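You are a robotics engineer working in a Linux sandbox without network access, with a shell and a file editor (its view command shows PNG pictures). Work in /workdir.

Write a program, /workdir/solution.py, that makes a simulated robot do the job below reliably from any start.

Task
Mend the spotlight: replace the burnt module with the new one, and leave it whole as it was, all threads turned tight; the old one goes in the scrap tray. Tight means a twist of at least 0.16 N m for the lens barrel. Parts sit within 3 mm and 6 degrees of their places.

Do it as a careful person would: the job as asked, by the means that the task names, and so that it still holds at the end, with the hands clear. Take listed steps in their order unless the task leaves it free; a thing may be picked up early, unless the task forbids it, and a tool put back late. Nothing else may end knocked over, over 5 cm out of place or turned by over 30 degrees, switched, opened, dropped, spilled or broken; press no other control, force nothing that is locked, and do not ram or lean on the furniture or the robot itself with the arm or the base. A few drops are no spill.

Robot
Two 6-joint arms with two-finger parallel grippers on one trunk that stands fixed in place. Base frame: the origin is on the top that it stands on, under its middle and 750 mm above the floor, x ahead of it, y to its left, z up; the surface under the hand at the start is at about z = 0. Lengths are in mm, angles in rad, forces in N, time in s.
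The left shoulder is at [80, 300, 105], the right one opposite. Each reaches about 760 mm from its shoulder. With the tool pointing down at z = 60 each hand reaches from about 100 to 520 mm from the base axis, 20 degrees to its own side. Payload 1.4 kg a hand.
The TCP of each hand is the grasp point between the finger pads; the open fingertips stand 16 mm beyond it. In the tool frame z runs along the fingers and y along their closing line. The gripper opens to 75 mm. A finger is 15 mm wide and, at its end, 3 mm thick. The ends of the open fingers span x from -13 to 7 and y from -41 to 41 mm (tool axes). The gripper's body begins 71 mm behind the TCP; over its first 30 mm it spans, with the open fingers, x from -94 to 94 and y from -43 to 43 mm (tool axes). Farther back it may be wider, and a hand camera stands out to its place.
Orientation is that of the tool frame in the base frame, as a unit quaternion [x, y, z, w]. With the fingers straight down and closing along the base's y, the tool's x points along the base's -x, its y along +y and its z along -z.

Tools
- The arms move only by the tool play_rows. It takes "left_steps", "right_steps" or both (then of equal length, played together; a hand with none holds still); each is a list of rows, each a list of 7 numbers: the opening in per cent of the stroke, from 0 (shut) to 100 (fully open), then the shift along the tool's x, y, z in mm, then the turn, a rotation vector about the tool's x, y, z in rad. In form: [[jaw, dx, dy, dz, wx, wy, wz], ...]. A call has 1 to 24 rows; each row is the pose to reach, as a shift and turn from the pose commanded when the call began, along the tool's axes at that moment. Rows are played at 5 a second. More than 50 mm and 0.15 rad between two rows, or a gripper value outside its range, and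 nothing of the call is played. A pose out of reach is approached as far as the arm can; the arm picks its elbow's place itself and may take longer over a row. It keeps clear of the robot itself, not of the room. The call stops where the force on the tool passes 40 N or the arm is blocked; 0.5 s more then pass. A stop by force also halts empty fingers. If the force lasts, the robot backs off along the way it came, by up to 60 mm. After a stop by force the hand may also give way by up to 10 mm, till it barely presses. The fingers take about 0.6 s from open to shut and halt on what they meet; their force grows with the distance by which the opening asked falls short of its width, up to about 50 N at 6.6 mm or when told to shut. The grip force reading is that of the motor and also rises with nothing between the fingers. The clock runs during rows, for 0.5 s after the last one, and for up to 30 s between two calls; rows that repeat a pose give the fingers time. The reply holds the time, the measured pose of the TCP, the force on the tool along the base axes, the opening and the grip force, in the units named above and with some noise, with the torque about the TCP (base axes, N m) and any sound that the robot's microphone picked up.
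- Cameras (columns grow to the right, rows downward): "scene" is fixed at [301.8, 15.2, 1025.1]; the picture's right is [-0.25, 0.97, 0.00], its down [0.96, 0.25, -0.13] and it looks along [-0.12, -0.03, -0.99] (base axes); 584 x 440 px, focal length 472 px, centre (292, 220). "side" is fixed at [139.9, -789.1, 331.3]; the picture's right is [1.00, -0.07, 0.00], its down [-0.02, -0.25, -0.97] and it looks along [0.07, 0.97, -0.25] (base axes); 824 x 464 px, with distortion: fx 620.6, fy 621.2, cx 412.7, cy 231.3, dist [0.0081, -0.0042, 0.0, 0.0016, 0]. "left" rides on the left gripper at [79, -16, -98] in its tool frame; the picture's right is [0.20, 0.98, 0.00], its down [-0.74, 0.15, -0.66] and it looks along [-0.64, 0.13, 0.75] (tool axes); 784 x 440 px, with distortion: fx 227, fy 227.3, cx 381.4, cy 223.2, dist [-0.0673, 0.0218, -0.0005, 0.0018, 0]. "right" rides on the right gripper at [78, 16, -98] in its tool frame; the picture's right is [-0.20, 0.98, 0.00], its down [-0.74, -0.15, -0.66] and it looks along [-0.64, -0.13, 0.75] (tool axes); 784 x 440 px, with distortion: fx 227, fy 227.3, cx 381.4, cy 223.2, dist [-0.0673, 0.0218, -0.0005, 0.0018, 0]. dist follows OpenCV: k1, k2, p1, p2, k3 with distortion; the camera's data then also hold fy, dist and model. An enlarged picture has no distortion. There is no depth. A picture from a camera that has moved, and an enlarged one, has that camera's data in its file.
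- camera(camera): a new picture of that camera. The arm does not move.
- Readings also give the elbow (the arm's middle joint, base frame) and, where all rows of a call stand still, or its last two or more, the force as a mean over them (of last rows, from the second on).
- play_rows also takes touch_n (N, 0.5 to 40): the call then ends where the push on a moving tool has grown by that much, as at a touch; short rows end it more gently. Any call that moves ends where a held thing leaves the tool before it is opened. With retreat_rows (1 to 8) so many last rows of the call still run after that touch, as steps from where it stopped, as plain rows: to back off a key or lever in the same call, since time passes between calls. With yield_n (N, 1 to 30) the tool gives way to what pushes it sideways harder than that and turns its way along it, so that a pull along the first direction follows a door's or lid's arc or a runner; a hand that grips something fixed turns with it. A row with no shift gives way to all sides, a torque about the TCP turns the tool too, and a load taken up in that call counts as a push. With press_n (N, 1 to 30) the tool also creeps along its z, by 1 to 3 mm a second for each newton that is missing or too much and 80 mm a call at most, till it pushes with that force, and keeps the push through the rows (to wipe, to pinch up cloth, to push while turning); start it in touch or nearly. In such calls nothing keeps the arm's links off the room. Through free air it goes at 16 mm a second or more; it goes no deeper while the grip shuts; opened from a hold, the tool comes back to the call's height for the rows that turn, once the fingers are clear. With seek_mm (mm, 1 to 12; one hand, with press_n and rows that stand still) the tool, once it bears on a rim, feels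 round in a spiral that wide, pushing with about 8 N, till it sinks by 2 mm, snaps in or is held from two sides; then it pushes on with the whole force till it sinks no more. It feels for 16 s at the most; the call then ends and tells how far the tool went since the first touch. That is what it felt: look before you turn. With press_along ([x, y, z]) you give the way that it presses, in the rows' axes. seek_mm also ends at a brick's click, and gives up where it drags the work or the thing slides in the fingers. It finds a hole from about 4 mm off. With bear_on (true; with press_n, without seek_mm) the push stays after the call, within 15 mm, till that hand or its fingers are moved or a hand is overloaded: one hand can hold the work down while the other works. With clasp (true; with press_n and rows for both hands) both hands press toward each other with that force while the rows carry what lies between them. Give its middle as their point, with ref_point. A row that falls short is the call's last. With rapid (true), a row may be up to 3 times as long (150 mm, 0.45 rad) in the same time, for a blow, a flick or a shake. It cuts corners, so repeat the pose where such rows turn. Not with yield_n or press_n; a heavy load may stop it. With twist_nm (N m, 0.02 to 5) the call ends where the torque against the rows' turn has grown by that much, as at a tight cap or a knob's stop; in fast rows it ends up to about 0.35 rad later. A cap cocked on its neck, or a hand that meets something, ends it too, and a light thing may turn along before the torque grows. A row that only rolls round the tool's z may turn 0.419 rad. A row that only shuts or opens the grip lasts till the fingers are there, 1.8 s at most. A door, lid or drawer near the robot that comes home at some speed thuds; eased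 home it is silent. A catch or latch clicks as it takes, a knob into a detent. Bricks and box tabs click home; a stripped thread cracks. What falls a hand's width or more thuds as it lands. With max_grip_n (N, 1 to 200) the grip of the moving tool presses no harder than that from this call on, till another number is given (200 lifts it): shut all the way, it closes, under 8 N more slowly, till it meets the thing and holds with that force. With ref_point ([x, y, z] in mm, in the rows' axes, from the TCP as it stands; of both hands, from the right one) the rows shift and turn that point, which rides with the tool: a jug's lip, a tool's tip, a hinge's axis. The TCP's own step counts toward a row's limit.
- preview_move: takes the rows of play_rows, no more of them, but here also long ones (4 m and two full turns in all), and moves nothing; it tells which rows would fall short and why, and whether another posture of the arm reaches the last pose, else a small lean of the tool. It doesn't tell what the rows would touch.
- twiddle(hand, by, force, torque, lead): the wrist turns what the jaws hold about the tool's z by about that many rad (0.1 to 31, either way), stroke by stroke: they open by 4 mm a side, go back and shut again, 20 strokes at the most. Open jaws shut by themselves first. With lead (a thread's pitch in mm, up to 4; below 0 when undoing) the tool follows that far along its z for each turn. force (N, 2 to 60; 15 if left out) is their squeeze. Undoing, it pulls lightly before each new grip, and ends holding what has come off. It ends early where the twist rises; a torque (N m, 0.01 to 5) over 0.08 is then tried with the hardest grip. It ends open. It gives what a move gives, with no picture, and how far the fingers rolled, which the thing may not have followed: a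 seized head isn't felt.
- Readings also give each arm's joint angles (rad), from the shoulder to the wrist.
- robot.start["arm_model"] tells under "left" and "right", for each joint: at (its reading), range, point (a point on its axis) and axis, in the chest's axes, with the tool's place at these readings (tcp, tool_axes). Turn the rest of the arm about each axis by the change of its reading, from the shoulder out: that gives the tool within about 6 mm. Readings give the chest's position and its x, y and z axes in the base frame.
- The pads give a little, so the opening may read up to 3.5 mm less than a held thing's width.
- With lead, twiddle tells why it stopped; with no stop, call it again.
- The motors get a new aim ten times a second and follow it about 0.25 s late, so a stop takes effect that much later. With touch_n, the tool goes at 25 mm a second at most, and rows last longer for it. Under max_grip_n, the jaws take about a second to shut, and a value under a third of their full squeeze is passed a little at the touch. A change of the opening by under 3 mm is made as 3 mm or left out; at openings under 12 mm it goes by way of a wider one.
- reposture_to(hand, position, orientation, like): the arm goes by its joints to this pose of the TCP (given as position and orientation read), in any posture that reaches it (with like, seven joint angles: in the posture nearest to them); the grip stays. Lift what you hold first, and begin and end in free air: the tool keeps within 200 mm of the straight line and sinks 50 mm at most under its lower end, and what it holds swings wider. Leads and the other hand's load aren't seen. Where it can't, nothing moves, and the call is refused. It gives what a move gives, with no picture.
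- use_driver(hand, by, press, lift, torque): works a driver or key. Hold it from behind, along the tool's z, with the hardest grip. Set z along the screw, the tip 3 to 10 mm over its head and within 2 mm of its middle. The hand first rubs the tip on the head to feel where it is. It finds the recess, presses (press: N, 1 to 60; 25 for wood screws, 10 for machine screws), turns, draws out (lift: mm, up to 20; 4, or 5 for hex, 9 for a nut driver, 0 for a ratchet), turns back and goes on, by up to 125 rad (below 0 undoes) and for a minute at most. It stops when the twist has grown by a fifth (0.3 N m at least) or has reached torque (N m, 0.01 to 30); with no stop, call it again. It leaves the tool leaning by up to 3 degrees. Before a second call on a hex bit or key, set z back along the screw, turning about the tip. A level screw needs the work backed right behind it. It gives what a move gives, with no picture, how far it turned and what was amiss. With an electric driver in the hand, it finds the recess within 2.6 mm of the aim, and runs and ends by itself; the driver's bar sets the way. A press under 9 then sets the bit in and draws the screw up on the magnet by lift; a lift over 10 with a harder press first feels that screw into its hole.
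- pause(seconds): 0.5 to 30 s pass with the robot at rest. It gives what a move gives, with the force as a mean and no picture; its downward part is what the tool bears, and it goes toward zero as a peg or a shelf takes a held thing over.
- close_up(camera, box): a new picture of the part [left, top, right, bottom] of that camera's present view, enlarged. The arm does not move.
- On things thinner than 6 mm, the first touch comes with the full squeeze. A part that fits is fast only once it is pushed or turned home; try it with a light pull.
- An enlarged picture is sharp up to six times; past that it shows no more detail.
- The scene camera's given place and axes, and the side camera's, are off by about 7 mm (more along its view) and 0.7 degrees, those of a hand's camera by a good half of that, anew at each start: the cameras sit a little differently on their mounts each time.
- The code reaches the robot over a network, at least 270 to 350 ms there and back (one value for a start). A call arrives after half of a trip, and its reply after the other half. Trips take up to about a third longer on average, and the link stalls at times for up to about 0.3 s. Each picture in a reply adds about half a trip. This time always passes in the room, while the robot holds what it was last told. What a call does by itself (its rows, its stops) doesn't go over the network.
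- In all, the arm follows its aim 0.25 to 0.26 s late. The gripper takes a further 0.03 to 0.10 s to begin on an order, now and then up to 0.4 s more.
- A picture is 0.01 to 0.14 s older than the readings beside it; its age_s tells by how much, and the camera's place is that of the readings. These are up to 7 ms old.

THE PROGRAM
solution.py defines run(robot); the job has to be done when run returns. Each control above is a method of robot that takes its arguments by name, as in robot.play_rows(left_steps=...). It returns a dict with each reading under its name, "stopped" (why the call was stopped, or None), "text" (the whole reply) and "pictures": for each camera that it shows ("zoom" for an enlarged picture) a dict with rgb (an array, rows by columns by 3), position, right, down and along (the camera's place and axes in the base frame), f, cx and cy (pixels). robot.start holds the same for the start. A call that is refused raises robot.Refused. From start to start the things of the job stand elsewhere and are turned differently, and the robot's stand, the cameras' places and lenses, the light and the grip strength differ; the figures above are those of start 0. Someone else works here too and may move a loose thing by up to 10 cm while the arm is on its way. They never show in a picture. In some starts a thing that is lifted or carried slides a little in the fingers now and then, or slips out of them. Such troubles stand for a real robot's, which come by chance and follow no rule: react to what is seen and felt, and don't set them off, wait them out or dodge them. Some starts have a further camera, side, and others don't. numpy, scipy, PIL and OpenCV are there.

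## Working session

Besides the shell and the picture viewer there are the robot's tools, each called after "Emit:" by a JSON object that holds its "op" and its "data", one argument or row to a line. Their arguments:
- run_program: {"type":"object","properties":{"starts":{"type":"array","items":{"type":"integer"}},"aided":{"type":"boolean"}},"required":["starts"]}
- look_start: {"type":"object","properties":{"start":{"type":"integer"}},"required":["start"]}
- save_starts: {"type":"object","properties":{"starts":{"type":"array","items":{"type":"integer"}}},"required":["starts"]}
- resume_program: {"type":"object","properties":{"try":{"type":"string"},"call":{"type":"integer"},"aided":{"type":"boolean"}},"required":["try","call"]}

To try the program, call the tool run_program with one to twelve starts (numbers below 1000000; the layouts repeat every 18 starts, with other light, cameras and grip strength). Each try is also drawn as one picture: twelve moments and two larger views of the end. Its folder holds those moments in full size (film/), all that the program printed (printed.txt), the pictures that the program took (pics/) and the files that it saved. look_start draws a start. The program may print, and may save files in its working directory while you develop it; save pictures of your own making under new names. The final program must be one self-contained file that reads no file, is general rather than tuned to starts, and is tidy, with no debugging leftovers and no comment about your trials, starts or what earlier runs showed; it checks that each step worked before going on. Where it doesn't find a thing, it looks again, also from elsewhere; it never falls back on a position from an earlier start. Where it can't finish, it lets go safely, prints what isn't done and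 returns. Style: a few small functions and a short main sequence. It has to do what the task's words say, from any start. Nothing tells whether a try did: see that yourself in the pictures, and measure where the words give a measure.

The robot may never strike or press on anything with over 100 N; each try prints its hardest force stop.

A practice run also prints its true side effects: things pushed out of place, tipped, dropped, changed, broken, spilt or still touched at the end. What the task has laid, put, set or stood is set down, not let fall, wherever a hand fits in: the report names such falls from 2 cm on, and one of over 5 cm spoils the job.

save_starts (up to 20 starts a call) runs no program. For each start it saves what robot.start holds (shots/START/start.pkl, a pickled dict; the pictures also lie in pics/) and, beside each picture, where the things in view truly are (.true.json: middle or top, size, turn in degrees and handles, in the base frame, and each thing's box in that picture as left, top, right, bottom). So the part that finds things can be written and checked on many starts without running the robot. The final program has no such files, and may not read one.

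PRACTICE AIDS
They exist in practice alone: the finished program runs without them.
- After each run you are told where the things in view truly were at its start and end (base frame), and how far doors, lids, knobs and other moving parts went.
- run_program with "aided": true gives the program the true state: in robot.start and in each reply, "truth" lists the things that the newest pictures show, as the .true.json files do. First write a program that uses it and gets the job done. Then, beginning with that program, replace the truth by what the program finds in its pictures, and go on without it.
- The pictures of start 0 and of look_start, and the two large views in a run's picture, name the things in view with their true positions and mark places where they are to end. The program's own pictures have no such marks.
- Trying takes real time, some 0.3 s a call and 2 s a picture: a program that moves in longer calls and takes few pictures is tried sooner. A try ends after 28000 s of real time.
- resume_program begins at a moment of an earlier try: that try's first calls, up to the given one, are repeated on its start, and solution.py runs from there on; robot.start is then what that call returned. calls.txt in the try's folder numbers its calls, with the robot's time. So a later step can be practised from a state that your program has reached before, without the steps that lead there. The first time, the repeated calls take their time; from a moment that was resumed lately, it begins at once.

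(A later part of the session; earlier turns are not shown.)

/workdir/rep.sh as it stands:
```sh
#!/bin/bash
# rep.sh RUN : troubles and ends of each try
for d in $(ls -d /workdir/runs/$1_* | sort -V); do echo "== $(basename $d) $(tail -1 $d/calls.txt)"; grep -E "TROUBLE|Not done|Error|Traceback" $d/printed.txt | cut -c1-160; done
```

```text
[95 630s]    play l 24 {'twist_nm': 0.3} p [210.5  13.6 106.8] lag [-0.2 -1.1 -0.4] [ 0.6  0.4 -0.6] F [0.2, 0.7, 0.0] Mz 0.05 open 53.2
[95 634s]    play l 12 {'twist_nm': 0.3} p [211.   13.  106.4] lag [ 0.1 -0.5 -0.5] [ 0.7  0.2 -0.7] F [1.4, 0.5, -0.2] Mz 0.01 open 53.2
[96 634s] fix 0.88 [-0.2  0.1  0.1] [ 0.  -0.1  0.1]
[96 634s] see lens barrel 0.92 [-0.1 -0.  -0.5] [-0.   0.1  0. ] at [-0.2 -0.2 62.7] [ -0.2   0.  -99.2] TRUE [214.0, 9.0] yaw -52.0 tilt 0 z 63.0
[96 636s]    play l 2  p [210.3  13.8 106.2] lag [ 0.6 -1.2 -0.1] [ 0.2  0.2 -0.2] F [0.2, 0.6, -0.1] Mz -0.01 open 75.0
[96 640s]    play l 16  p [205.9  12.  107. ] lag [ 1.8 -1.7  1.3] [ 0.4 -0.3  0.8] F [0.5, 0.9, -0.6] Mz -0.03 open 75.0
[96 642s]    play l 2 {'max_grip_n': 25} p [206.6  10.  107.9] lag [1.1 0.3 0.4] [ 0.7 -0.3  0.9] F [-0.3, -0.1, -1.0] Mz -0.02 open 54.1
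[96 648s]    play l 24 {'twist_nm': 0.3} p [208.2  12.1 107.4] lag [ 0.4 -0.2 -0.3] [ 0.1  0.3 -0.1] F [1.1, -1.3, 1.0] Mz 0.09 open 53.7
[96 656s]    play l 24 {'twist_nm': 0.3} p [210.5  12.9 106.7] lag [-0.2 -0.4 -0.8] [ 0.3  0.2 -1.6] F [-1.4, 0.8, -0.6] Mz 0.3 open 53.7
[96 659s]    play l 12 {'twist_nm': 0.3} p [210.1   8.8 106.7] lag [ 1.1  3.7 -1.4] [ 1.3 -0.  -2.8] F [-1.6, 0.8, 0.0] Mz -0.11 open 53.0 stopped in row 12 (left hand): the torque grew by the amount asked; the commanded pose is now the measured one
[97 659s] fix 0.94 [-0.8 -0.8 -0.6] [-0.3  0.1 -0.5]
[97 659s] see lens barrel 0.90 [ 0.1 -0.2 -0.9] [-0.1 -0.1  0. ] at [-0.1 -0.4 61.9] [ -0.2  -0.1 -99.2] TRUE [214.0, 9.0] yaw -139.0 tilt 0 z 62.0
[97 661s]    play l 2  p [209.4   8.  106.2] lag [-0.1  0.   0. ] [ 0.   0.  -1.1] F [-0.9, 0.1, -0.2] Mz 0.18 open 53.0
[97 663s]    play l 2  p [209.7   8.2 106.1] lag [-0.4 -0.2  0.1] [ 0.1 -0.1 -2.2] F [-2.3, -2.1, 0.2] Mz 0.49 open 53.0
[97 664s]    play l 2  p [209.9   8.  106.1] lag [-0.6  0.   0.1] [ 0.1  0.4 -0.4] F [-0.4, 0.3, -0.1] Mz 0.0 open 75.0
[97 664s] STEP scrap burnt module
[97 670s]    play l 24  p [305.3 385.7 151.2] lag [-0.4  2.6  0.8] [0.3 0.1 1.1] F [-2.4, -0.4, -1.0] Mz -0.03 open 75.0
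[97 673s]    play l 8  p [260.  466.4 157.7] lag [-1.2  1.1  1.9] [0.2 0.3 0.8] F [-0.7, -0.7, -1.2] Mz 0.0 open 75.0
[97 673s] find body 0.874005 [210.  10.]
[97 673s] find tray 58.0 [301.83 190.33   0.  ]
[97 673s] find burnt module 0.7321023 [306. 196.   0.] [71.91 55.2  42.06] next 0.061766267
real 1105.024631023407

start 102: the program ran to its end; ended at 730 s after 367 calls; force stops 0; side effects: none; picture: runs/024_start102/film.png
truly, at the start (base frame, mm): spotlight body middle [294.0, 62.0, 41.0], turned -14.0 degrees; new module middle [216.0, -159.0, 9.0], turned 75.0 degrees; reflector cup middle [294.0, 62.0, 96.0], turned -14.0 degrees; lens barrel middle [294.0, 62.0, 91.0], turned -14.0 degrees; burnt module middle [294.0, 62.0, 83.0], turned -14.0 degrees; scrap top [255.0, 290.0, 4.0], turned -87.0 degrees; scrap tray middle [255.0, 290.0, 14.0], turned -87.0 degrees; blue tote middle [625.0, -400.0, 50.0], turned -91.0 degrees; leaflet middle [626.0, -7.0, 133.0], turned -83.0 degrees
truly, at the end (base frame, mm): spotlight body middle [294.0, 62.0, 41.0], turned -14.0 degrees; new module middle [295.0, 62.0, 83.0], turned 166.0 degrees; reflector cup middle [295.0, 63.0, 96.0], turned -49.0 degrees; lens barrel middle [294.0, 62.0, 91.0], turned -57.0 degrees; burnt module middle [257.0, 297.0, 13.0], turned 84.0 degrees; scrap top [255.0, 290.0, 4.0], turned -87.0 degrees; scrap tray middle [255.0, 290.0, 14.0], turned -87.0 degrees; blue tote middle [625.0, -400.0, 50.0], turned -91.0 degrees
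-0.3] [ 0.8  0.8 -0.6] F [-0.5, -2.8, 0.5] Mz 0.07 open 53.6
[98 686s]    play l 24 {'twist_nm': 0.3} p [300.7  41.7 107.5] lag [-1.2  6.8 -0.7] [ 1.9  0.8 -0.6] F [0.5, -1.5, -0.1] Mz 0.03 open 53.6
[98 690s]    play l 18 {'twist_nm': 0.3} p [299.2  41.6 107.5] lag [ 1.5  7.  -1.4] [ 2.3 -0.  -0.2] F [-1.5, -2.4, 0.1] Mz 0.09 open 53.6
[99 690s] fix 0.92 [-0.1  0.1  0.1] [ 0.1  0.  -0.1]
[99 690s] see lens barrel 0.86 [-0.  -0.1 -0.6] [-0.1  0.   0. ] at [-0.  -0.6 62.2] [ -0.    0.8 168.8] TRUE [294.0, 62.0] yaw 30.0 tilt 0 z 63.0
[99 692s]    play l 2  p [301.6  47.9 107.1] lag [-0.9  0.8 -0.9] [ 0.7  0.6 -0.3] F [-1.3, 0.3, -0.1] Mz 0.01 open 74.7
[99 697s]    play l 17  p [299.7  48.9 106.6] lag [-1.9 -3.2  1.4] [ 0.3  0.6 -0. ] F [-0.4, 0.0, 0.3] Mz 0.0 open 74.7
[99 699s]    play l 2 {'max_grip_n': 25} p [301.   44.6 106.7] lag [-3.2  1.1  1.4] [ 1.  1. -0.] F [0.0, 0.3, 0.1] Mz 0.01 open 54.0
[99 705s]    play l 24 {'twist_nm': 0.3} p [301.7  43.4 106.2] lag [-3.6  4.   0.9] [ 0.5  0.5 -1.1] F [-0.3, -1.7, 0.5] Mz -0.01 open 53.6
[99 712s]    play l 24 {'twist_nm': 0.3} p [300.4  42.3 105.8] lag [-1.   6.2  0.4] [ 1.7  0.5 -1.6] F [-2.0, -2.5, -0.1] Mz 0.27 open 53.6
[99 717s]    play l 18 {'twist_nm': 0.3} p [298.8  40.1 106.1] lag [ 1.8  8.1 -0.5] [ 2.  -0.4 -8.8] F [-1.2, 0.5, -0.2] Mz -0.09 open 52.9 stopped in row 14 (left hand): the torque grew by the amount asked; the commanded pose is now the measured one
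[100 717s] fix 0.95 [ 1.1  0.9 -0. ] [ 0.4 -0.   0.1]
[100 717s] see lens barrel 0.89 [ 0.   0.1 -0.3] [ 0.1  0.  -0. ] at [-0.  -0.5 61.9] [  0.1   0.6 168.8] TRUE [295.0, 62.0] yaw -57.0 tilt 0 z 62.0
[100 719s]    play l 2  p [300.1  41.2 106. ] lag [-0.2 -0.1  0.1] [-0.   0.  -1.1] F [-1.4, -1.2, 0.1] Mz 0.2 open 52.9
[100 720s]    play l 2  p [299.8  41.  106. ] lag [0.1 0.1 0.1] [-0.1 -0.  -2.1] F [-1.6, -0.7, 0.2] Mz 0.36 open 52.9
[100 722s]    play l 2  p [300.2  41.6 105.9] lag [-0.3 -0.5  0.1] [-0.   0.2 -0.8] F [-0.7, 0.4, -0.7] Mz 0.02 open 75.1
[100 722s] STEP scrap burnt module
[100 727s]    play l 24  p [296.7 405.9 153.9] lag [ 0.4  1.2 -1.1] [0.  0.4 0.7] F [-1.8, -0.9, -0.7] Mz -0.06 open 75.1
[100 729s]    play l 7  p [258.  466.4 160.7] lag [ 1.   0.9 -0.7] [0.1 0.2 0.5] F [0.1, -0.1, -0.4] Mz -0.05 open 75.1
[100 729s] find body 0.877193 [300.  46.]
[100 729s] find tray 57.968994 [257.16 269.83   0.  ]
[100 729s] find burnt module 0.92245126 [260. 280.   0.] [76.14 56.21 38.78] next 0.10856969
real 1117.7823843955994

start 103: the program ran to its end; ended at 709 s after 376 calls; force stops 0; side effects: none; picture: runs/024_start103/film.png
truly, at the start (base frame, mm): spotlight body middle [303.0, -106.0, 41.0], turned -71.0 degrees; new module middle [451.0, -112.0, 9.0], turned -143.0 degrees; reflector cup middle [303.0, -106.0, 96.0], turned -71.0 degrees; lens barrel middle [303.0, -106.0, 91.0], turned -71.0 degrees; burnt module middle [303.0, -106.0, 83.0], turned -71.0 degrees; scrap top [305.0, 90.0, 4.0], turned -87.0 degrees; scrap tray middle [305.0, 90.0, 14.0], turned -87.0 degrees; leaflet middle [640.0, -152.0, 133.0], turned -94.0 degrees; blue tote middle [675.0, -600.0, 50.0], turned -91.0 degrees
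truly, at the end (base frame, mm): spotlight body middle [303.0, -106.0, 41.0], turned -71.0 degrees; new module middle [303.0, -106.0, 83.0], turned 109.0 degrees; reflector cup middle [303.0, -106.0, 96.0], turned -70.0 degrees; lens barrel middle [303.0, -106.0, 91.0], turned -111.0 degrees; burnt module middle [308.0, 82.0, 13.0], turned -52.0 degrees; scrap top [305.0, 90.0, 4.0], turned -87.0 degrees; scrap tray middle [305.0, 90.0, 14.0], turned -87.0 degrees; blue tote middle [675.0, -600.0, 50.0], turned -91.0 degrees
0.3 0.8 0.4] F [-0.4, 0.2, 0.1] Mz 0.05 open 53.6
[100 672s]    play r 24 {'twist_nm': 0.3} p [ 307.  -101.5  108.8] lag [ 1.4  1.6 -1.1] [ 0.4 -0.5 -0.5] F [0.5, 1.0, 0.8] Mz 0.03 open 53.3
[100 678s]    play r 24 {'twist_nm': 0.3} p [305.3 -99.1 108.4] lag [ 2.1  0.6 -1.6] [-0.2 -0.1 -1.3] F [-1.6, 1.8, -0.2] Mz 0.06 open 53.3
[100 685s]    play r 18 {'twist_nm': 0.3} p [305.1 -96.9 108.2] lag [ 2.4 -0.4 -2.1] [-0.3  0.  -3. ] F [-1.3, 0.8, 0.7] Mz 0.27 open 53.3
[101 685s] fix 0.97 [ 0.2 -0.   0.3] [0.  0.1 0.2]
[101 685s] see lens barrel 0.91 [ 0.1 -0.  -0.6] [-0.  -0.1  0. ] at [ 0.1 -0.1 62.2] [  0.   -0.1 -81.5] TRUE [303.0, -106.0] yaw -110.0 tilt 0 z 62.0
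[101 687s]    play r 2  p [307.8 -97.5 108. ] lag [-0.1  0.2 -1.6] [-0.4  0.5 -0.5] F [-0.6, -0.2, -0.5] Mz 0.0 open 74.9
[101 691s]    play r 17  p [ 310.6 -103.2  107.9] lag [-0.6  2.8  0.1] [0.6 0.9 0.4] F [-1.2, -0.3, 0.5] Mz -0.01 open 74.9
[101 693s]    play r 2 {'max_grip_n': 25} p [ 310.9 -103.   108.3] lag [-0.9  2.6 -0.3] [0.7 0.9 0.2] F [-0.1, -0.8, -0.1] Mz 0.13 open 54.0
[101 695s]    play r 24 {'twist_nm': 0.3} p [ 310.3 -102.1  108.6] lag [-1.8  2.7 -1.6] [  0.8  -0.5 -38.7] F [1.5, 0.2, -0.3] Mz -0.12 open 54.0 stopped in row 4 (right hand): the torque grew by the amount asked; the commanded pose is now the measured one
[102 695s] fix 0.95 [-0.3 -0.4 -0.3] [-0.3 -0.3 -0. ]
[102 695s] see lens barrel 0.95 [-0.1  0.5 -0.3] [0.3 0.1 0. ] at [-0.   0.4 61.8] [  0.2   0.2 -81.5] TRUE [303.0, -106.0] yaw -111.0 tilt 0 z 62.0
[102 697s]    play r 2  p [ 310.2 -102.8  108.3] lag [-0.2  0.3  0. ] [ 0.1 -0.1 -1. ] F [1.1, 0.3, 0.0] Mz 0.09 open 54.0
[102 698s]    play r 2  p [ 310.  -102.5  108.3] lag [0. 0. 0.] [-0.  -0.1 -2. ] F [0.8, -0.3, 0.8] Mz 0.33 open 54.0
[102 699s]    play r 2  p [ 310.1 -102.6  108.3] lag [-0.1  0.1  0. ] [-0.  -0.1 -3.1] F [1.5, 0.9, -0.4] Mz 0.37 open 54.0
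[102 700s]    play r 2  p [ 308.9 -102.6  108.3] lag [1.1 0.  0. ] [-0.  -0.6 -0.9] F [0.7, 2.1, 0.1] Mz 0.02 open 74.9
[102 700s] STEP scrap burnt module
[102 706s]    play r 24  p [ 281.6 -440.   152.7] lag [-3.3 -0.9 -0.2] [ 0.   0.3 -0.8] F [0.1, 1.0, -1.8] Mz -0.02 open 74.9
[102 708s]    play r 5  p [ 261.9 -466.   161. ] lag [-3.1 -1.7 -1. ] [ 0.1  0.4 -0.9] F [-1.2, 1.2, -0.5] Mz 0.01 open 74.9
[102 708s] find body 0.90118057 [310. -98.]
[102 708s] find tray 58.0 [311.58  98.95   0.  ]
[102 708s] find burnt module 0.85034513 [314.  92.   0.] [73.44 53.97 37.98] next 0.06812995
real 1113.381383895874
```

```bash
cd /workdir && ./rep.sh 024; for s in 3 16; do n=$(grep -n "STEP take_off reflector" runs/024_start$s/printed.txt | cut -d: -f1); sed -n "$((n+6)),$((n+48))p" runs/024_start$s/printed.txt | cut -c1-235; echo; done
```

```text
== 024_start3 309 658.6 s play_rows
[36 240s] TROUBLE the lens barrel does not come to rest at its place
[38 257s] TROUBLE the lens barrel is not where it should be
[50 327s] TROUBLE the lens barrel does not come to rest at its place
[57 374s] TROUBLE the part slipped from the right hand
[63 442s] TROUBLE the fingers did not close on the reflector cup
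[67 488s] TROUBLE the fingers did not close on the reflector cup
[71 533s] TROUBLE the fingers did not close on the reflector cup
[75 569s] TROUBLE the fingers did not close on the reflector cup
[79 596s] TROUBLE the reflector cup is not where it should be
[83 648s] TROUBLE the fingers did not close on the reflector cup
Not done: take_off reflector cup, scrap burnt module, put_on new module, put_on reflector cup, screw_on lens barrel, scrap burnt module
== 024_start5 346 712.5 s close_up
== 024_start6 324 654.0 s close_up
== 024_start9 367 737.8 s close_up
[49 337s] TROUBLE the new module is not where it should be
== 024_start10 324 650.9 s close_up
== 024_start13 371 686.0 s close_up
== 024_start16 297 600.2 s play_rows
[32 208s] TROUBLE the lens barrel does not come to rest at its place
[32 213s] TROUBLE the part slipped from the left hand
[43 329s] TROUBLE the fingers did not close on the reflector cup
[48 381s] TROUBLE the fingers did not close on the reflector cup
[52 432s] TROUBLE the fingers did not close on the reflector cup
[56 483s] TROUBLE the fingers did not close on the reflector cup
[61 535s] TROUBLE the fingers did not close on the reflector cup
[66 590s] TROUBLE the fingers did not close on the reflector cup
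Not done: take_off reflector cup, scrap burnt module, put_on new module, put_on reflector cup, screw_on lens barrel, scrap burnt module
== 024_start17 295 637.0 s close_up
== 024_start100 367 749.7 s close_up
[49 317s] TROUBLE the new module is not where it should be
[70 438s] TROUBLE the reflector cup is not where it should be
== 024_start101 326 673.0 s close_up
== 024_start102 367 729.7 s close_up
== 024_start103 376 708.4 s close_up
[59 410s]    play r 2  p [ 257.4 -468.3  160.8] lag [ 1.5  0.9 -0.8] [ 0.5 -0.4  0. ] F [-0.9, 0.1, -0.2] Mz -0.04 open 62.1
[59 416s]    play r 24  p [ 201.1 -159.3  145.2] lag [-1.3 -1.9 -2.5] [-0.4  0.1  0.1] F [0.6, 1.0, 0.9] Mz 0.02 open 62.1
[60 416s] fix 0.90 [ -2.8 -22.8  -5.6] [-1.9  3.6 -0.5]
[61 416s] fix 0.92 [ 0.  -0.  -0.1] [-0.   0.1  0. ]
[61 416s] see reflector cup 0.80 [ -4.3  -2.5 -27.4] [ 0.  -0.3  0.1] at [-4.3 -2.5 57.6] [ 0.  -0.3  0.1] TRUE [321.0, -217.0] yaw -50.0 tilt 0 z 0.0
[61 421s]    play r 12  p [ 193.8 -167.8  101.4] lag [ 0.4  0.8 -1.2] [ 0.2 -0.6 -0.3] F [-0.1, 0.7, 0.7] Mz 0.0 open 62.1
[62 421s] fix 0.93 [ 1.2 -0.2 -0.4] [-0.1  0.   0.1]
[62 421s] see reflector cup 0.64 [-0.7  0.4 -1.4] [0.1 0.1 0.4] at [-5.  -2.1 56.2] [ 0.1 -0.2  0.5] TRUE [321.0, -217.0] yaw -50.0 tilt 0 z 0.0
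[62 424s]    play r 6  p [ 195.7 -163.2   83.3] lag [-0.5  0.1 -2.6] [ 0.1 -0.3 -0.4] F [0.0, 1.1, 0.4] Mz 0.0 open 62.1
[63 424s] fix 0.91 [ 0.6 -0.1 -0.6] [-0.2 -0.  -0.2]
[63 424s] see reflector cup 0.62 [-0.   0.2 -1. ] [-0.   0.1  0.1] at [-5.1 -1.9 55.2] [ 0.1 -0.1  0.6] TRUE [321.0, -217.0] yaw -50.0 tilt 0 z 0.0
[63 428s]    play r 5  p [ 195.3 -163.8   80.2] lag [-1.1  0.7 -5.6] [ 0.2  0.2 -0.3] F [0.9, -1.7, 4.2] Mz 0.02 open 62.0
[63 429s]    play r 3  p [ 195.1 -163.8   80. ] lag [-1.3  1.2 -7.5] [-0.   0.6 -0.2] F [0.8, -0.9, 5.7] Mz 0.06 open 62.0
[63 430s]    play r 3  p [ 195.6 -164.2   79.9] lag [-2.1  2.1 -9.4] [-0.2  1.  -0.1] F [-0.8, -2.1, 8.5] Mz 0.06 open 62.0
[63 432s]    play r 3  p [ 195.2 -163.8   79.6] lag [ -2.3   2.5 -11. ] [-0.2  1.3 -0.1] F [-1.6, -3.3, 9.7] Mz 0.08 open 61.9
[63 433s]    play r 3  p [ 194.9 -163.2   79.7] lag [ -2.3   2.4 -12.8] [-0.5  1.6 -0.1] F [-0.4, -4.4, 11.8] Mz 0.07 open 61.8
[63 435s]    play r 3  p [ 195.1 -163.4   79.3] lag [ -2.6   2.7 -14.2] [-0.7  1.8 -0.1] F [-1.1, -4.7, 13.3] Mz 0.08 open 61.8
[63 436s]    play r 3  p [ 195.3 -163.6   78.1] lag [ -3.1   3.1 -14.3] [-0.5  1.6 -0. ] F [-2.2, -5.8, 13.1] Mz 0.11 open 61.8
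[63 438s]    play r 2  p [ 195.7 -164.    79.6] lag [-2.   1.9 -8.7] [-0.5  1.1  0.1] F [-1.2, -2.5, 8.3] Mz 0.04 open 61.9
[63 442s]    play r 2 {'max_grip_n': 8} p [ 196.6 -163.3   79.7] lag [-2.9  1.2 -8.8] [-0.6  1.1  0.2] F [-1.5, -0.9, 6.4] Mz 0.01 open 43.2
[63 442s] TROUBLE the fingers did not close on the reflector cup
Setback: the fingers did not close on the reflector cup
[63 445s]    play r 2  p [ 198.1 -165.5   80.3] lag [-4.3  3.4 -9.4] [0.3 1.9 0.3] F [0.9, -2.2, 5.9] Mz 0.0 open 59.0
[63 451s]    play r 24  p [ 259.1 -466.8  158.6] lag [-0.5 -0.8  0.6] [ 0.5 -0.3  0.1] F [-0.2, 2.0, -1.4] Mz -0.01 open 59.1
[63 452s]    play r 2  p [ 259.  -467.3  158.7] lag [-0.3 -0.3  0.5] [ 0.4 -0.3  0.3] F [-0.7, 0.8, -1.3] Mz -0.01 open 59.1
[63 452s] find body 0.8101942 [ 202. -160.]
[63 452s] find tray 56.0 [204.55 226.09   0.  ]
[63 452s] find new module 0.96444726 [220. 106.   0.] [208.92 203.42 172.27] next 0.06933285
[63 452s] find lens barrel 0.9826174 [268. -42.   0.] [60.06 64.15 62.47] next 0.49092475
[63 452s] plan reflector cup [(0.86, 'right', 30, 20), (0.8, 'right', 90, 20), (0.78, 'right', 15, 20)]
[63 455s]    play r 2  p [ 260.3 -457.6  163.3] lag [-0.3 -0.2  0.5] [ 0.5 -0.2  0. ] F [-0.2, 1.3, -1.3] Mz -0.03 open 62.1
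[63 461s]    play r 22  p [ 200.8 -159.3  145.1] lag [-1.  -1.9 -2.4] [-0.6 -0.   0.1] F [0.2, 0.3, 0.0] Mz 0.01 open 62.1
[64 461s] fix 0.90 [ -2.9 -22.7  -5.7] [-2.   3.5 -0.7]
[65 461s] fix 0.91 [ 0.  -0.  -0.1] [-0.   0.1  0. ]
[65 461s] see reflector cup 0.78 [ -4.3  -2.5 -27.4] [-0.1 -0.4  0.2] at [-4.3 -2.5 57.6] [-0.1 -0.4  0.2] TRUE [321.0, -217.0] yaw -50.0 tilt 0 z 0.0
[65 466s]    play r 12  p [ 194.1 -167.6  101.4] lag [ 0.5  0.5 -1.1] [ 0.  -0.4 -0.6] F [-0.5, 0.0, 0.5] Mz 0.0 open 62.1
[66 466s] fix 0.92 [ 1.2 -0.5 -0.7] [-0.1  0.1  0.3]
[66 466s] see reflector cup 0.62 [-0.7  0.4 -1.5] [ 0.2  0.2 -0.1] at [-5.  -2.1 56.1] [ 0.1 -0.2  0.1] TRUE [321.0, -217.0] yaw -50.0 tilt 0 z 0.0
[66 469s]    play r 6  p [ 194.9 -163.9   83.8] lag [ 0.4  0.6 -3. ] [ 0.  -0.2 -0.5] F [0.1, 0.4, -0.2] Mz 0.0 open 62.1
[67 469s] fix 0.91 [0.3 0.5 0.3] [-0.1  0.   0. ]
[67 469s] see reflector cup 0.58 [-0.1  0.2 -0.9] [-0.1  0.1  0. ] at [-5.1 -1.9 55.3] [ 0.1 -0.1  0.1] TRUE [321.0, -217.0] yaw -50.0 tilt 0 z 0.0
[67 473s]    play r 6  p [ 195.3 -162.7   80.3] lag [-0.2  0.  -6.1] [ 0.   0.3 -0.4] F [0.3, 0.2, 5.1] Mz 0.04 open 62.1
[67 474s]    play r 3  p [ 195.5 -162.8   80.2] lag [-0.8 -0.1 -8.1] [-0.1  0.5 -0.2] F [-0.9, -1.2, 7.7] Mz 0.11 open 62.0

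[39 294s]    play l 2  p [259.2 465.5 158.8] lag [-0.4  1.9 -0.2] [0.  0.3 0.6] F [0.0, -1.1, -1.0] Mz 0.0 open 63.5
[39 299s]    play l 23  p [366.6  45.7 142.7] lag [-0.1  2.2 -1.4] [0.5 0.  0. ] F [-1.6, 0.5, -0.3] Mz -0.01 open 63.5
[40 299s] fix 0.93 [2.8 0.3 1.2] [-0.8 -0.3 -0.6]
[41 299s] fix 0.92 [ 0.1 -0.  -0.2] [-0.2 -0.2 -0.2]
[41 299s] see reflector cup 0.83 [ -4.4   2.7 -27.5] [ 0.1  0.4 -0.6] at [-4.4  2.7 57.5] [ 0.1  0.4 -0.6] TRUE [250.0, -37.0] yaw -136.0 tilt 0 z 0.0
[41 304s]    play l 12  p [362.6  52.1  99.4] lag [-0.1 -0.3  2. ] [-0.1 -0.6  0.6] F [1.1, -1.4, 0.6] Mz 0.0 open 63.5
[42 304s] fix 0.88 [ 0.8  1.6 -0.9] [0.  0.2 0. ]
[42 304s] see reflector cup 0.64 [-0.1  0.1 -1.5] [-0.3 -0.6 -0. ] at [-4.5  2.8 56.1] [-0.2 -0.2 -0.6] TRUE [250.0, -37.0] yaw -136.0 tilt 0 z 0.0
[42 307s]    play l 6  p [361.9  51.2  81.3] lag [-0.1 -1.4  3. ] [-0.3 -0.8  0.2] F [1.4, -0.7, 0.1] Mz -0.05 open 63.5
[43 307s] fix 0.89 [ 0.   0.5 -0.1] [ 0.2 -0.  -0.1]
[43 307s] see reflector cup 0.68 [-0.1 -0.1 -0.9] [ 0.1  0.1 -0.4] at [-4.6  2.7 55.1] [-0.1 -0.2 -1. ] TRUE [250.0, -37.0] yaw -136.0 tilt 0 z 0.0
[43 310s]    play l 4  p [362.4  50.7  80.1] lag [-1.  -1.9  0.1] [-0.3 -0.7 -0.2] F [0.8, -0.6, 2.7] Mz 0.0 open 63.5
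[43 311s]    play l 3  p [362.2  50.7  79.9] lag [-1.5 -2.2 -1.8] [ 0.1 -0.4 -0.3] F [1.2, 1.2, 2.9] Mz -0.02 open 63.2
[43 312s]    play l 3  p [362.2  50.7  79.8] lag [-2.1 -2.4 -3.6] [ 0.2 -0.1 -0.5] F [1.3, 1.2, 3.3] Mz 0.02 open 63.2
[43 314s]    play l 3  p [362.1  50.6  79.9] lag [-2.5 -2.6 -5.6] [ 0.4  0.2 -0.6] F [0.1, 1.7, 3.2] Mz -0.03 open 63.2
[43 315s]    play l 3  p [362.1  50.7  79.9] lag [-3.  -2.9 -7.5] [ 0.6  0.5 -0.8] F [0.5, 2.2, 3.7] Mz -0.04 open 63.2
[43 317s]    play l 3  p [362.   50.5  79.8] lag [-3.3 -3.  -9.3] [ 0.7  0.9 -0.7] F [0.0, 2.0, 5.6] Mz -0.02 open 63.2
[43 318s]    play l 3  p [362.   50.5  79.8] lag [ -3.7  -3.1 -11.1] [ 0.8  1.3 -0.7] F [-0.2, 2.2, 6.5] Mz -0.03 open 63.2
[43 320s]    play l 3  p [361.9  50.3  79.8] lag [ -4.   -3.1 -13. ] [ 0.8  1.5 -0.8] F [-0.9, 3.0, 5.8] Mz -0.03 open 63.2
[43 321s]    play l 3  p [361.9  50.2  79.7] lag [ -4.3  -3.  -14.9] [ 0.7  1.7 -0.8] F [-1.0, 3.8, 5.6] Mz -0.06 open 63.2
[43 322s]    play l 3  p [361.9  50.3  79.7] lag [ -4.7  -3.  -16.7] [ 0.7  1.9 -0.8] F [-1.0, 2.7, 6.9] Mz -0.04 open 63.2
[43 324s]    play l 3  p [361.7  50.2  79.4] lag [ -4.8  -2.8 -18.2] [ 0.7  2.1 -0.8] F [-1.1, 2.9, 7.6] Mz -0.08 open 63.2
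[43 325s]    play l 3  p [361.7  50.2  79.4] lag [ -4.9  -2.7 -19.8] [ 0.7  2.2 -0.7] F [0.1, 2.1, 8.6] Mz -0.04 open 63.2
[43 326s]    play l 2  p [362.1  50.4  79.6] lag [ -2.9  -1.6 -10.1] [ 0.3  1.3 -0.4] F [0.7, 0.1, 5.1] Mz -0.03 open 63.2
[43 329s]    play l 2 {'max_grip_n': 8} p [362.5  50.3  79.9] lag [ -3.3  -1.5 -10.3] [ 0.5  1.3 -0.3] F [-1.1, 0.8, 3.9] Mz 0.08 open 43.7
[43 329s] TROUBLE the fingers did not close on the reflector cup
Setback: the fingers did not close on the reflector cup
[43 332s]    play l 2  p [365.3  53.2  80.3] lag [ -6.   -4.4 -10.6] [-0.2  1.9 -0.6] F [0.4, 1.9, 4.3] Mz 0.01 open 59.5
[43 338s]    play l 24  p [257.4 466.7 158.1] lag [1.3 0.7 0.7] [-0.3  0.2 -0. ] F [-0.6, -0.9, -0.9] Mz 0.0 open 59.8
[43 338s] find body 0.8774117 [368.  46.]
[43 338s] find tray 58.0 [315.73 291.98   0.  ]
[43 338s] find new module 0.9781427 [ 254. -200.    0.] [198.91 191.2  161.7 ] next 0.2145071
[43 338s] find lens barrel 0.58320385 [232. -32.   0.] [55.83 63.94 55.38] next 0.42910275
[43 338s] plan reflector cup [(0.66, 'left', -40, 20), (0.66, 'left', -25, 20), (0.6, 'left', 5, 20)]
[43 341s]    play l 2  p [252.  457.2 157.1] lag [1.4 0.5 1.2] [-0.2 -0.  -0.2] F [-0.4, -0.1, -0.8] Mz 0.03 open 62.6
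[43 346s]    play l 24  p [365.2  47.4 143.9] lag [ 0.9  0.2 -1.2] [ 0.2  0.3 -0.3] F [-0.5, 1.5, 0.6] Mz 0.03 open 62.6
[43 347s]    play l 1  p [365.3  47.4 143.9] lag [ 0.8  0.2 -1.2] [ 0.2  0.3 -0.3] F [-1.1, 0.6, -1.0] Mz 0.03 open 62.6
[44 347s] fix 0.90 [  7.5 -10.3   8.2] [-0.8 -5.9 -3.2]
[45 347s] fix 0.87 [0. 0. 0.] [-0.  -0.1 -0. ]
[45 347s] see reflector cup 0.78 [ -4.3   2.4 -27.5] [ 0.1  0.2 -0.1] at [-4.3  2.4 57.5] [ 0.1  0.2 -0.1] TRUE [250.0, -37.0] yaw -136.0 tilt 0 z 0.0
[45 353s]    play l 14  p [363.4  49.4 104.6] lag [ 0.5  0.5 -4.4] [-0.2  1.   0.6] F [-0.4, -0.4, 1.0] Mz 0.0 open 62.6
[46 353s] fix 0.92 [ 0.2  0.5 -0.6] [-0.1  0.1 -0.1]
[46 353s] see reflector cup 0.57 [-0.2  0.3 -1.3] [-0.3 -0.4  0.1] at [-4.5  2.7 56.2] [-0.2 -0.2 -0. ] TRUE [250.0, -37.0] yaw -136.0 tilt 0 z 0.0
```

```bash
cd /workdir && for s in 3 16; do n=$(grep -n "TROUBLE" runs/024_start$s/printed.txt | head -1 | cut -d: -f1); sed -n "$((n-62)),$((n-22))p" runs/024_start$s/printed.txt | grep -v "  miss" | cut -c1-215; echo; done
```

```text
[16 155s]    play r 2 {'max_grip_n': 25} p [ 200.1 -157.5  110.4] lag [ 0.4 -2.1  1.8] [-0.6 -0.3 -0.2] F [-0.1, -1.1, 0.7] Mz -0.04 open 54.0
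[16 160s]    play r 18  p [ 202.1 -159.8  111.2] lag [ 0.7 -3.5  0.9] [-1.1  0.   0.2] F [-1.0, 0.7, -2.1] Mz -0.09 open 54.0
[17 160s] fix 0.97 [-0.1  0.   0.1] [-0.  -0.1 -0.1]
[17 160s] see lens barrel 0.90 [-0.   0.   0.6] [0. 0. 0.] at [-0.   0.1 67.8] [ 0.  0. -0.] TRUE [207.0, -152.0] yaw -120.0 tilt 0 z 68.0
[17 162s]    play r 2  p [ 202.2 -160.   111.7] lag [ 0.5 -3.3  7.7] [-0.6 -0.2 -0.3] F [-1.0, 2.2, -8.0] Mz 0.03 open 54.0
[18 162s] fix 0.94 [-0.1  0.2 -0.3] [0.1 0.  0. ]
[18 162s] see lens barrel 0.90 [ 0.1 -0.   0. ] [-0.  -0.1  0. ] at [ 0.   0.  67.8] [-0. -0. -0.] TRUE [207.0, -152.0] yaw -120.0 tilt 0 z 68.0
[18 164s]    play r 2  p [ 201.9 -159.8  111.3] lag [ 0.6 -3.3  0.9] [-0.6 -0.2 -0.3] F [-2.2, 2.4, -0.6] Mz -0.04 open 53.8
[18 165s]    play r 2  p [ 202.  -160.2  111.3] lag [ 0.5 -2.9  0.9] [-0.5 -0.2 -0.2] F [-0.3, 0.6, -0.4] Mz -0.01 open 74.8
[18 170s]    play r 18  p [ 199.1 -159.8  109.9] lag [1.4 0.3 3. ] [-0.3 -0.5 -0.2] F [-0.5, -1.2, -0.4] Mz 0.02 open 74.8
[18 172s]    play r 2 {'max_grip_n': 25} p [ 200.2 -157.6  110.6] lag [ 0.3 -1.9  2.3] [-0.7 -0.4 -0.1] F [-0.1, -0.7, 0.3] Mz 0.0 open 53.8
[18 176s]    play r 18  p [ 202.  -159.2  111.6] lag [ 0.8 -4.2  1.1] [-1.   0.2  0.4] F [-1.1, 0.4, 0.6] Mz 0.0 open 53.7
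[19 176s] fix 0.96 [ 0.2 -0.3  0.2] [-0.   0.   0.1]
[19 176s] see lens barrel 0.89 [ 0.2 -0.3  0.6] [-0.2 -0.  -0. ] at [ 0.2 -0.3 68.4] [-0.2 -0.1 -0. ] TRUE [207.0, -152.0] yaw -11.0 tilt 0 z 68.0
[19 178s]    play r 2  p [ 201.  -160.9  117.3] lag [ 2.1 -2.7  2.7] [-0.6 -0.2 -0.1] F [-1.3, 0.5, -2.0] Mz -0.03 open 53.7
[20 178s] fix 0.98 [-0.1  0.1  0.1] [ 0.   0.1 -0.1]
[20 178s] see lens barrel 0.89 [-1.7 -1.5  5.7] [-0.3  0.4  1. ] at [-1.4 -1.8 74. ] [-0.6  0.3  1. ] TRUE [205.0, -154.0] yaw -11.0 tilt 1 z 74.0
[20 181s]    play r 6  p [ 200.1 -162.3  163.1] lag [1.5 0.7 3.7] [ 0.1 -0.2  0.2] F [0.6, -0.6, -1.4] Mz -0.02 open 53.3
[21 181s] fix 0.95 [-1.  -1.3 -0.4] [ 0.3  0.  -0.2]
[21 181s] see lens barrel 0.70 [  1.7   3.9 -17.7] [-0.7 -0.6 -0.8] at [ -1.5  -0.8 101.7] [-1.4 -0.2 -0.1] TRUE [205.0, -153.0] yaw -17.0 tilt 2 z 101.0
[21 187s]    play r 20  p [ 330.8 -231.7  106.1] lag [ 1.3 -1.4 -1.2] [-0.3 -0.1 -0.6] F [-0.4, -0.1, 0.1] Mz 0.03 open 53.0
[22 187s] see lens barrel 0.93 [-4.8  0.2 -0.1] [-0.1  3.   0. ]  TRUE [339.0, -220.0] yaw -87.0 tilt 3 z 44.0
[22 189s]    play r 3  p [ 333.4 -233.7  100.8] lag [ 1.3 -0.4  3.6] [ 0.1 -1.2 -0.5] F [0.6, 0.5, -0.1] Mz 0.04 open 53.0
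[22 191s]    play r 4  p [ 333.5 -233.4  103.6] lag [1.2 0.1 4.4] [ 0.2 -1.3 -0.3] F [0.4, 0.1, -1.6] Mz 0.0 open 53.0
[23 191s] see lens barrel 0.94 [0. 0. 0.] [ 0. -0. -0.]  TRUE [343.0, -222.0] yaw -88.0 tilt 0 z 43.0
[23 195s]    play r 24 {'touch_n': 5} p [ 334.  -233.1   82. ] lag [  0.4  -0.3 -45.8] [-0.2 -0.2 -0.3] F [0.6, -0.8, 0.2] Mz 0.01 open 53.2 stopped in row 12 (right hand): the force on the tool changed by as much a
[24 195s] see lens barrel 0.91 [-2.1 -0.4  0.1] [-0.5  2.2  0. ]  TRUE [344.0, -222.0] yaw -88.0 tilt 1 z 21.0
[24 197s]    play r 5  p [ 330.3 -234.3   98.5] lag [3.9 1.3 7.8] [ 0.4 -1.3 -0. ] F [0.0, 0.6, -1.4] Mz 0.0 open 53.2
[25 197s] see lens barrel 0.95 [-0.  0. -0.] [ 0.  0. -0.]  TRUE [339.0, -224.0] yaw -88.0 tilt 3 z 36.0
[25 200s]    play r 7  p [ 335.1 -232.3  108.8] lag [2.2 1.  4.1] [ 0.4 -1.2  0.3] F [-0.3, 0.0, -0.6] Mz 0.0 open 53.2
[26 200s] see lens barrel 0.97 [-0. -0.  0.] [-0. -0. -0.]  TRUE [345.0, -222.0] yaw -88.0 tilt 0 z 48.0
[26 204s]    play r 24 {'touch_n': 5} p [ 338.1 -231.4   81.8] lag [ -1.1   0.  -40.4] [-0.2  0.5  0.3] F [-0.4, -1.0, -0.4] Mz 0.01 open 53.2 stopped in row 14 (right hand): the force on the tool changed by as much
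[27 204s] see lens barrel 0.66 [-2.9 -0.8 -0.3] [-0.7  2.1  0. ]  TRUE [348.0, -221.0] yaw -88.0 tilt 3 z 20.0
[27 208s]    play r 5  p [ 334.4 -232.4   98.2] lag [3.8 1.  8.2] [ 0.6 -1.6 -0.1] F [0.8, -0.8, -1.7] Mz -0.01 open 53.0
[28 208s] see lens barrel 0.97 [-1.3 -0.3  0.5] [-0.5  2.2 -0. ]  TRUE [342.0, -222.0] yaw -88.0 tilt 4 z 35.0
[28 211s]    play r 7  p [ 334.1 -232.3  109.5] lag [2.8 0.7 3.2] [ 0.5 -1.5  0.1] F [1.2, 0.3, 0.2] Mz 0.0 open 53.0

[13 119s]    play l 17  p [368.2  45.9 111.1] lag [-2.3 -0.3 -0. ] [0.2 0.8 0.7] F [0.2, 1.3, -0.5] Mz -0.07 open 53.6
[14 119s] fix 0.91 [ 0.1  0.2 -0.1] [-0.1 -0.  -0.1]
[14 119s] see lens barrel 0.89 [-0.   0.1  0.6] [ 0.1  0.1 -0. ] at [ 0.5  0.2 65.9] [ 0.2 -0.2  0.2] TRUE [359.0, 42.0] yaw -93.0 tilt 0 z 66.0
[14 121s]    play l 2  p [368.2  46.2 111.2] lag [-2.3 -0.4 -0.1] [0.2 0.8 0.7] F [-1.1, 1.6, -0.2] Mz -0.02 open 74.7
[14 126s]    play l 17  p [367.8  49.4 111.5] lag [ 0.6 -0.5 -1.5] [-0.1  0.2 -0.2] F [-1.0, 0.2, 0.4] Mz -0.05 open 74.7
[14 128s]    play l 2 {'max_grip_n': 25} p [368.9  48.5 111.2] lag [-0.5  0.4 -1.1] [-0.   0.5 -0.2] F [-0.3, 0.9, -0.1] Mz -0.02 open 53.9
[14 132s]    play l 17  p [368.3  46.8 111.8] lag [-2.4 -1.2 -0.2] [-0.1  0.9  0.7] F [-0.6, 0.9, -0.1] Mz -0.06 open 53.6
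[15 132s] fix 0.90 [-0.5 -0.8 -0. ] [ 0.1 -0.1 -0.1]
[15 132s] see lens barrel 0.90 [ 0.  -0.   0.6] [-0.1  0.   0.1] at [ 0.5  0.2 66.5] [ 0.1 -0.2  0.2] TRUE [359.0, 42.0] yaw 16.0 tilt 0 z 67.0
[15 134s]    play l 2  p [367.3  46.1 111.8] lag [-1.9 -1.3 -0.2] [-0.2  0.8  0.8] F [-0.6, 1.1, -1.1] Mz -0.02 open 74.7
[15 138s]    play l 17  p [366.2  49.1 111.1] lag [ 2.3 -0.2 -0.5] [-0.2  0.2 -0.2] F [-1.4, 0.5, -1.3] Mz -0.01 open 74.7
[15 141s]    play l 2 {'max_grip_n': 25} p [368.6  49.  111.4] lag [-0.1  0.  -0.7] [ 0.1  0.5 -0. ] F [-1.7, 0.7, -0.4] Mz 0.07 open 53.9
[15 145s]    play l 17  p [366.7  45.5 112.1] lag [-0.8  0.1  0.1] [0.4 0.7 1.1] F [0.1, -1.1, 0.8] Mz -0.02 open 53.9
[16 145s] fix 0.90 [-0.2  0.2 -0.1] [-0.1  0.1 -0.1]
[16 145s] see lens barrel 0.89 [0.1 0.  0.6] [ 0.1 -0.1  0. ] at [ 0.6  0.2 67.2] [ 0.1 -0.3  0.3] TRUE [359.0, 42.0] yaw 125.0 tilt 0 z 68.0
[16 147s]    play l 2  p [366.2  45.7 112.3] lag [-0.6  0.1  6.6] [-0.2 -0.1  0.3] F [-1.2, 2.1, -3.7] Mz -0.07 open 53.9
[17 147s] fix 0.91 [ 0.4 -0.2 -0.1] [-0.   0.   0.1]
[17 147s] see lens barrel 0.91 [-0. -0. -0.] [0.1 0.1 0. ] at [ 0.6  0.2 67.1] [ 0.2 -0.2  0.3] TRUE [359.0, 42.0] yaw 125.0 tilt 0 z 68.0
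[17 148s]    play l 2  p [366.4  45.4 112. ] lag [-0.4  0.2 -0.2] [-0.1 -0.   0.2] F [0.4, 0.3, 1.9] Mz -0.07 open 53.9
[17 150s]    play l 2  p [366.6  45.5 112. ] lag [-0.6  0.1 -0.2] [-0.1 -0.   0.2] F [-0.1, 0.1, -0.5] Mz -0.02 open 74.7
[17 154s]    play l 17  p [367.4  49.3 112.4] lag [ 1.  -0.3 -1.2] [ 0.1  0.2 -0.3] F [-0.9, 1.3, -0.8] Mz 0.0 open 74.7
[17 156s]    play l 2 {'max_grip_n': 25} p [368.6  48.5 112.6] lag [-0.2  0.5 -1.3] [ 0.1  0.4 -0.1] F [-1.7, 0.2, 0.2] Mz 0.02 open 53.6
[17 160s]    play l 17  p [366.9  45.4 113.3] lag [-1.1  0.2 -0.5] [0.5 0.3 0.4] F [-0.3, 1.4, -0.3] Mz -0.03 open 53.6
[18 160s] fix 0.92 [0.1 0.6 0.2] [-0.  -0.1 -0. ]
[18 160s] see lens barrel 0.88 [-0.1 -0.2  0.8] [-0.6  0.4 -0. ] at [ 0.4  0.1 67.9] [-0.4  0.2  0.3] TRUE [359.0, 42.0] yaw -126.0 tilt 1 z 68.0
[18 162s]    play l 2  p [365.9  47.7 118.8] lag [ 0.  -1.4  1.1] [ 0.3 -0.1  0.5] F [-2.1, 2.1, -1.7] Mz 0.01 open 53.6
[19 162s] fix 0.91 [-0.2 -0.5  0. ] [ 0.1 -0.1  0.1]
[19 162s] see lens barrel 0.85 [-1.6  1.5  5.3] [0.3 0.3 0.5] at [-1.2  1.6 73.2] [-0.   0.5  0.8] TRUE [357.0, 43.0] yaw -126.0 tilt 1 z 73.0
[19 165s]    play l 6  p [364.7  48.1 164.5] lag [ 1.3 -0.8  2.5] [-0.1 -0.3 -0.3] F [-1.0, 0.8, -2.0] Mz -0.02 open 53.0
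[20 165s] fix 0.88 [-0.  -1.5 -0.4] [-0.1 -0.2 -0.1]
[20 165s] see lens barrel 0.62 [  7.3   2.  -20.8] [-1.1 -0.1  0.6] at [ 4.9  2.9 97.6] [-1.3  0.6  1.4] TRUE [358.0, 43.0] yaw -132.0 tilt 1 z 101.0
[20 171s]    play l 19  p [226.1 -38.9 104.1] lag [-0.9 -2.8  5.1] [-1.5 -0.8 -0.7] F [0.5, -0.9, -0.2] Mz 0.03 open 53.0
[21 171s] see lens barrel 0.57 [-2.3  2.4  2.9] [-2.1 -0.2  0.6]  TRUE [218.0, -47.0] yaw 150.0 tilt 3 z 38.0
[22 171s] see lens barrel 0.63 [-2.1  2.3  2.9] [-2.1 -0.3  0. ]  TRUE [217.0, -47.0] yaw 150.0 tilt 3 z 38.0
[22 177s]    play l 24 {'touch_n': 5} p [226.5 -39.4  86.6] lag [ -1.1  -2.7 -46.9] [-0.9 -0.4 -0.6] F [0.4, -1.4, 2.5] Mz -0.03 open 53.0 stopped in row 10 (left hand): the force on the tool changed by as much as w
[23 177s] see lens barrel 0.93 [ 0.3 -0.3  0.2] [-2.1 -2.3  0.5]  TRUE [218.0, -47.0] yaw 150.0 tilt 4 z 20.0
[23 179s]    play l 4  p [224.8 -37.9  97. ] lag [ 1.6 -1.3 11.1] [-0.6 -0.3  0.2] F [0.5, 0.5, -1.0] Mz 0.02 open 53.0
[24 179s] see lens barrel 0.91 [ 0. -0. -0.] [ 0. -0.  0.]  TRUE [216.0, -46.0] yaw 150.0 tilt 3 z 31.0
[24 183s]    play l 12  p [228.8 -49.1 118.5] lag [ 1.7 -0.4  0.7] [0.6 0.2 0.1] F [-1.3, 1.3, -2.1] Mz 0.03 open 53.0
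```

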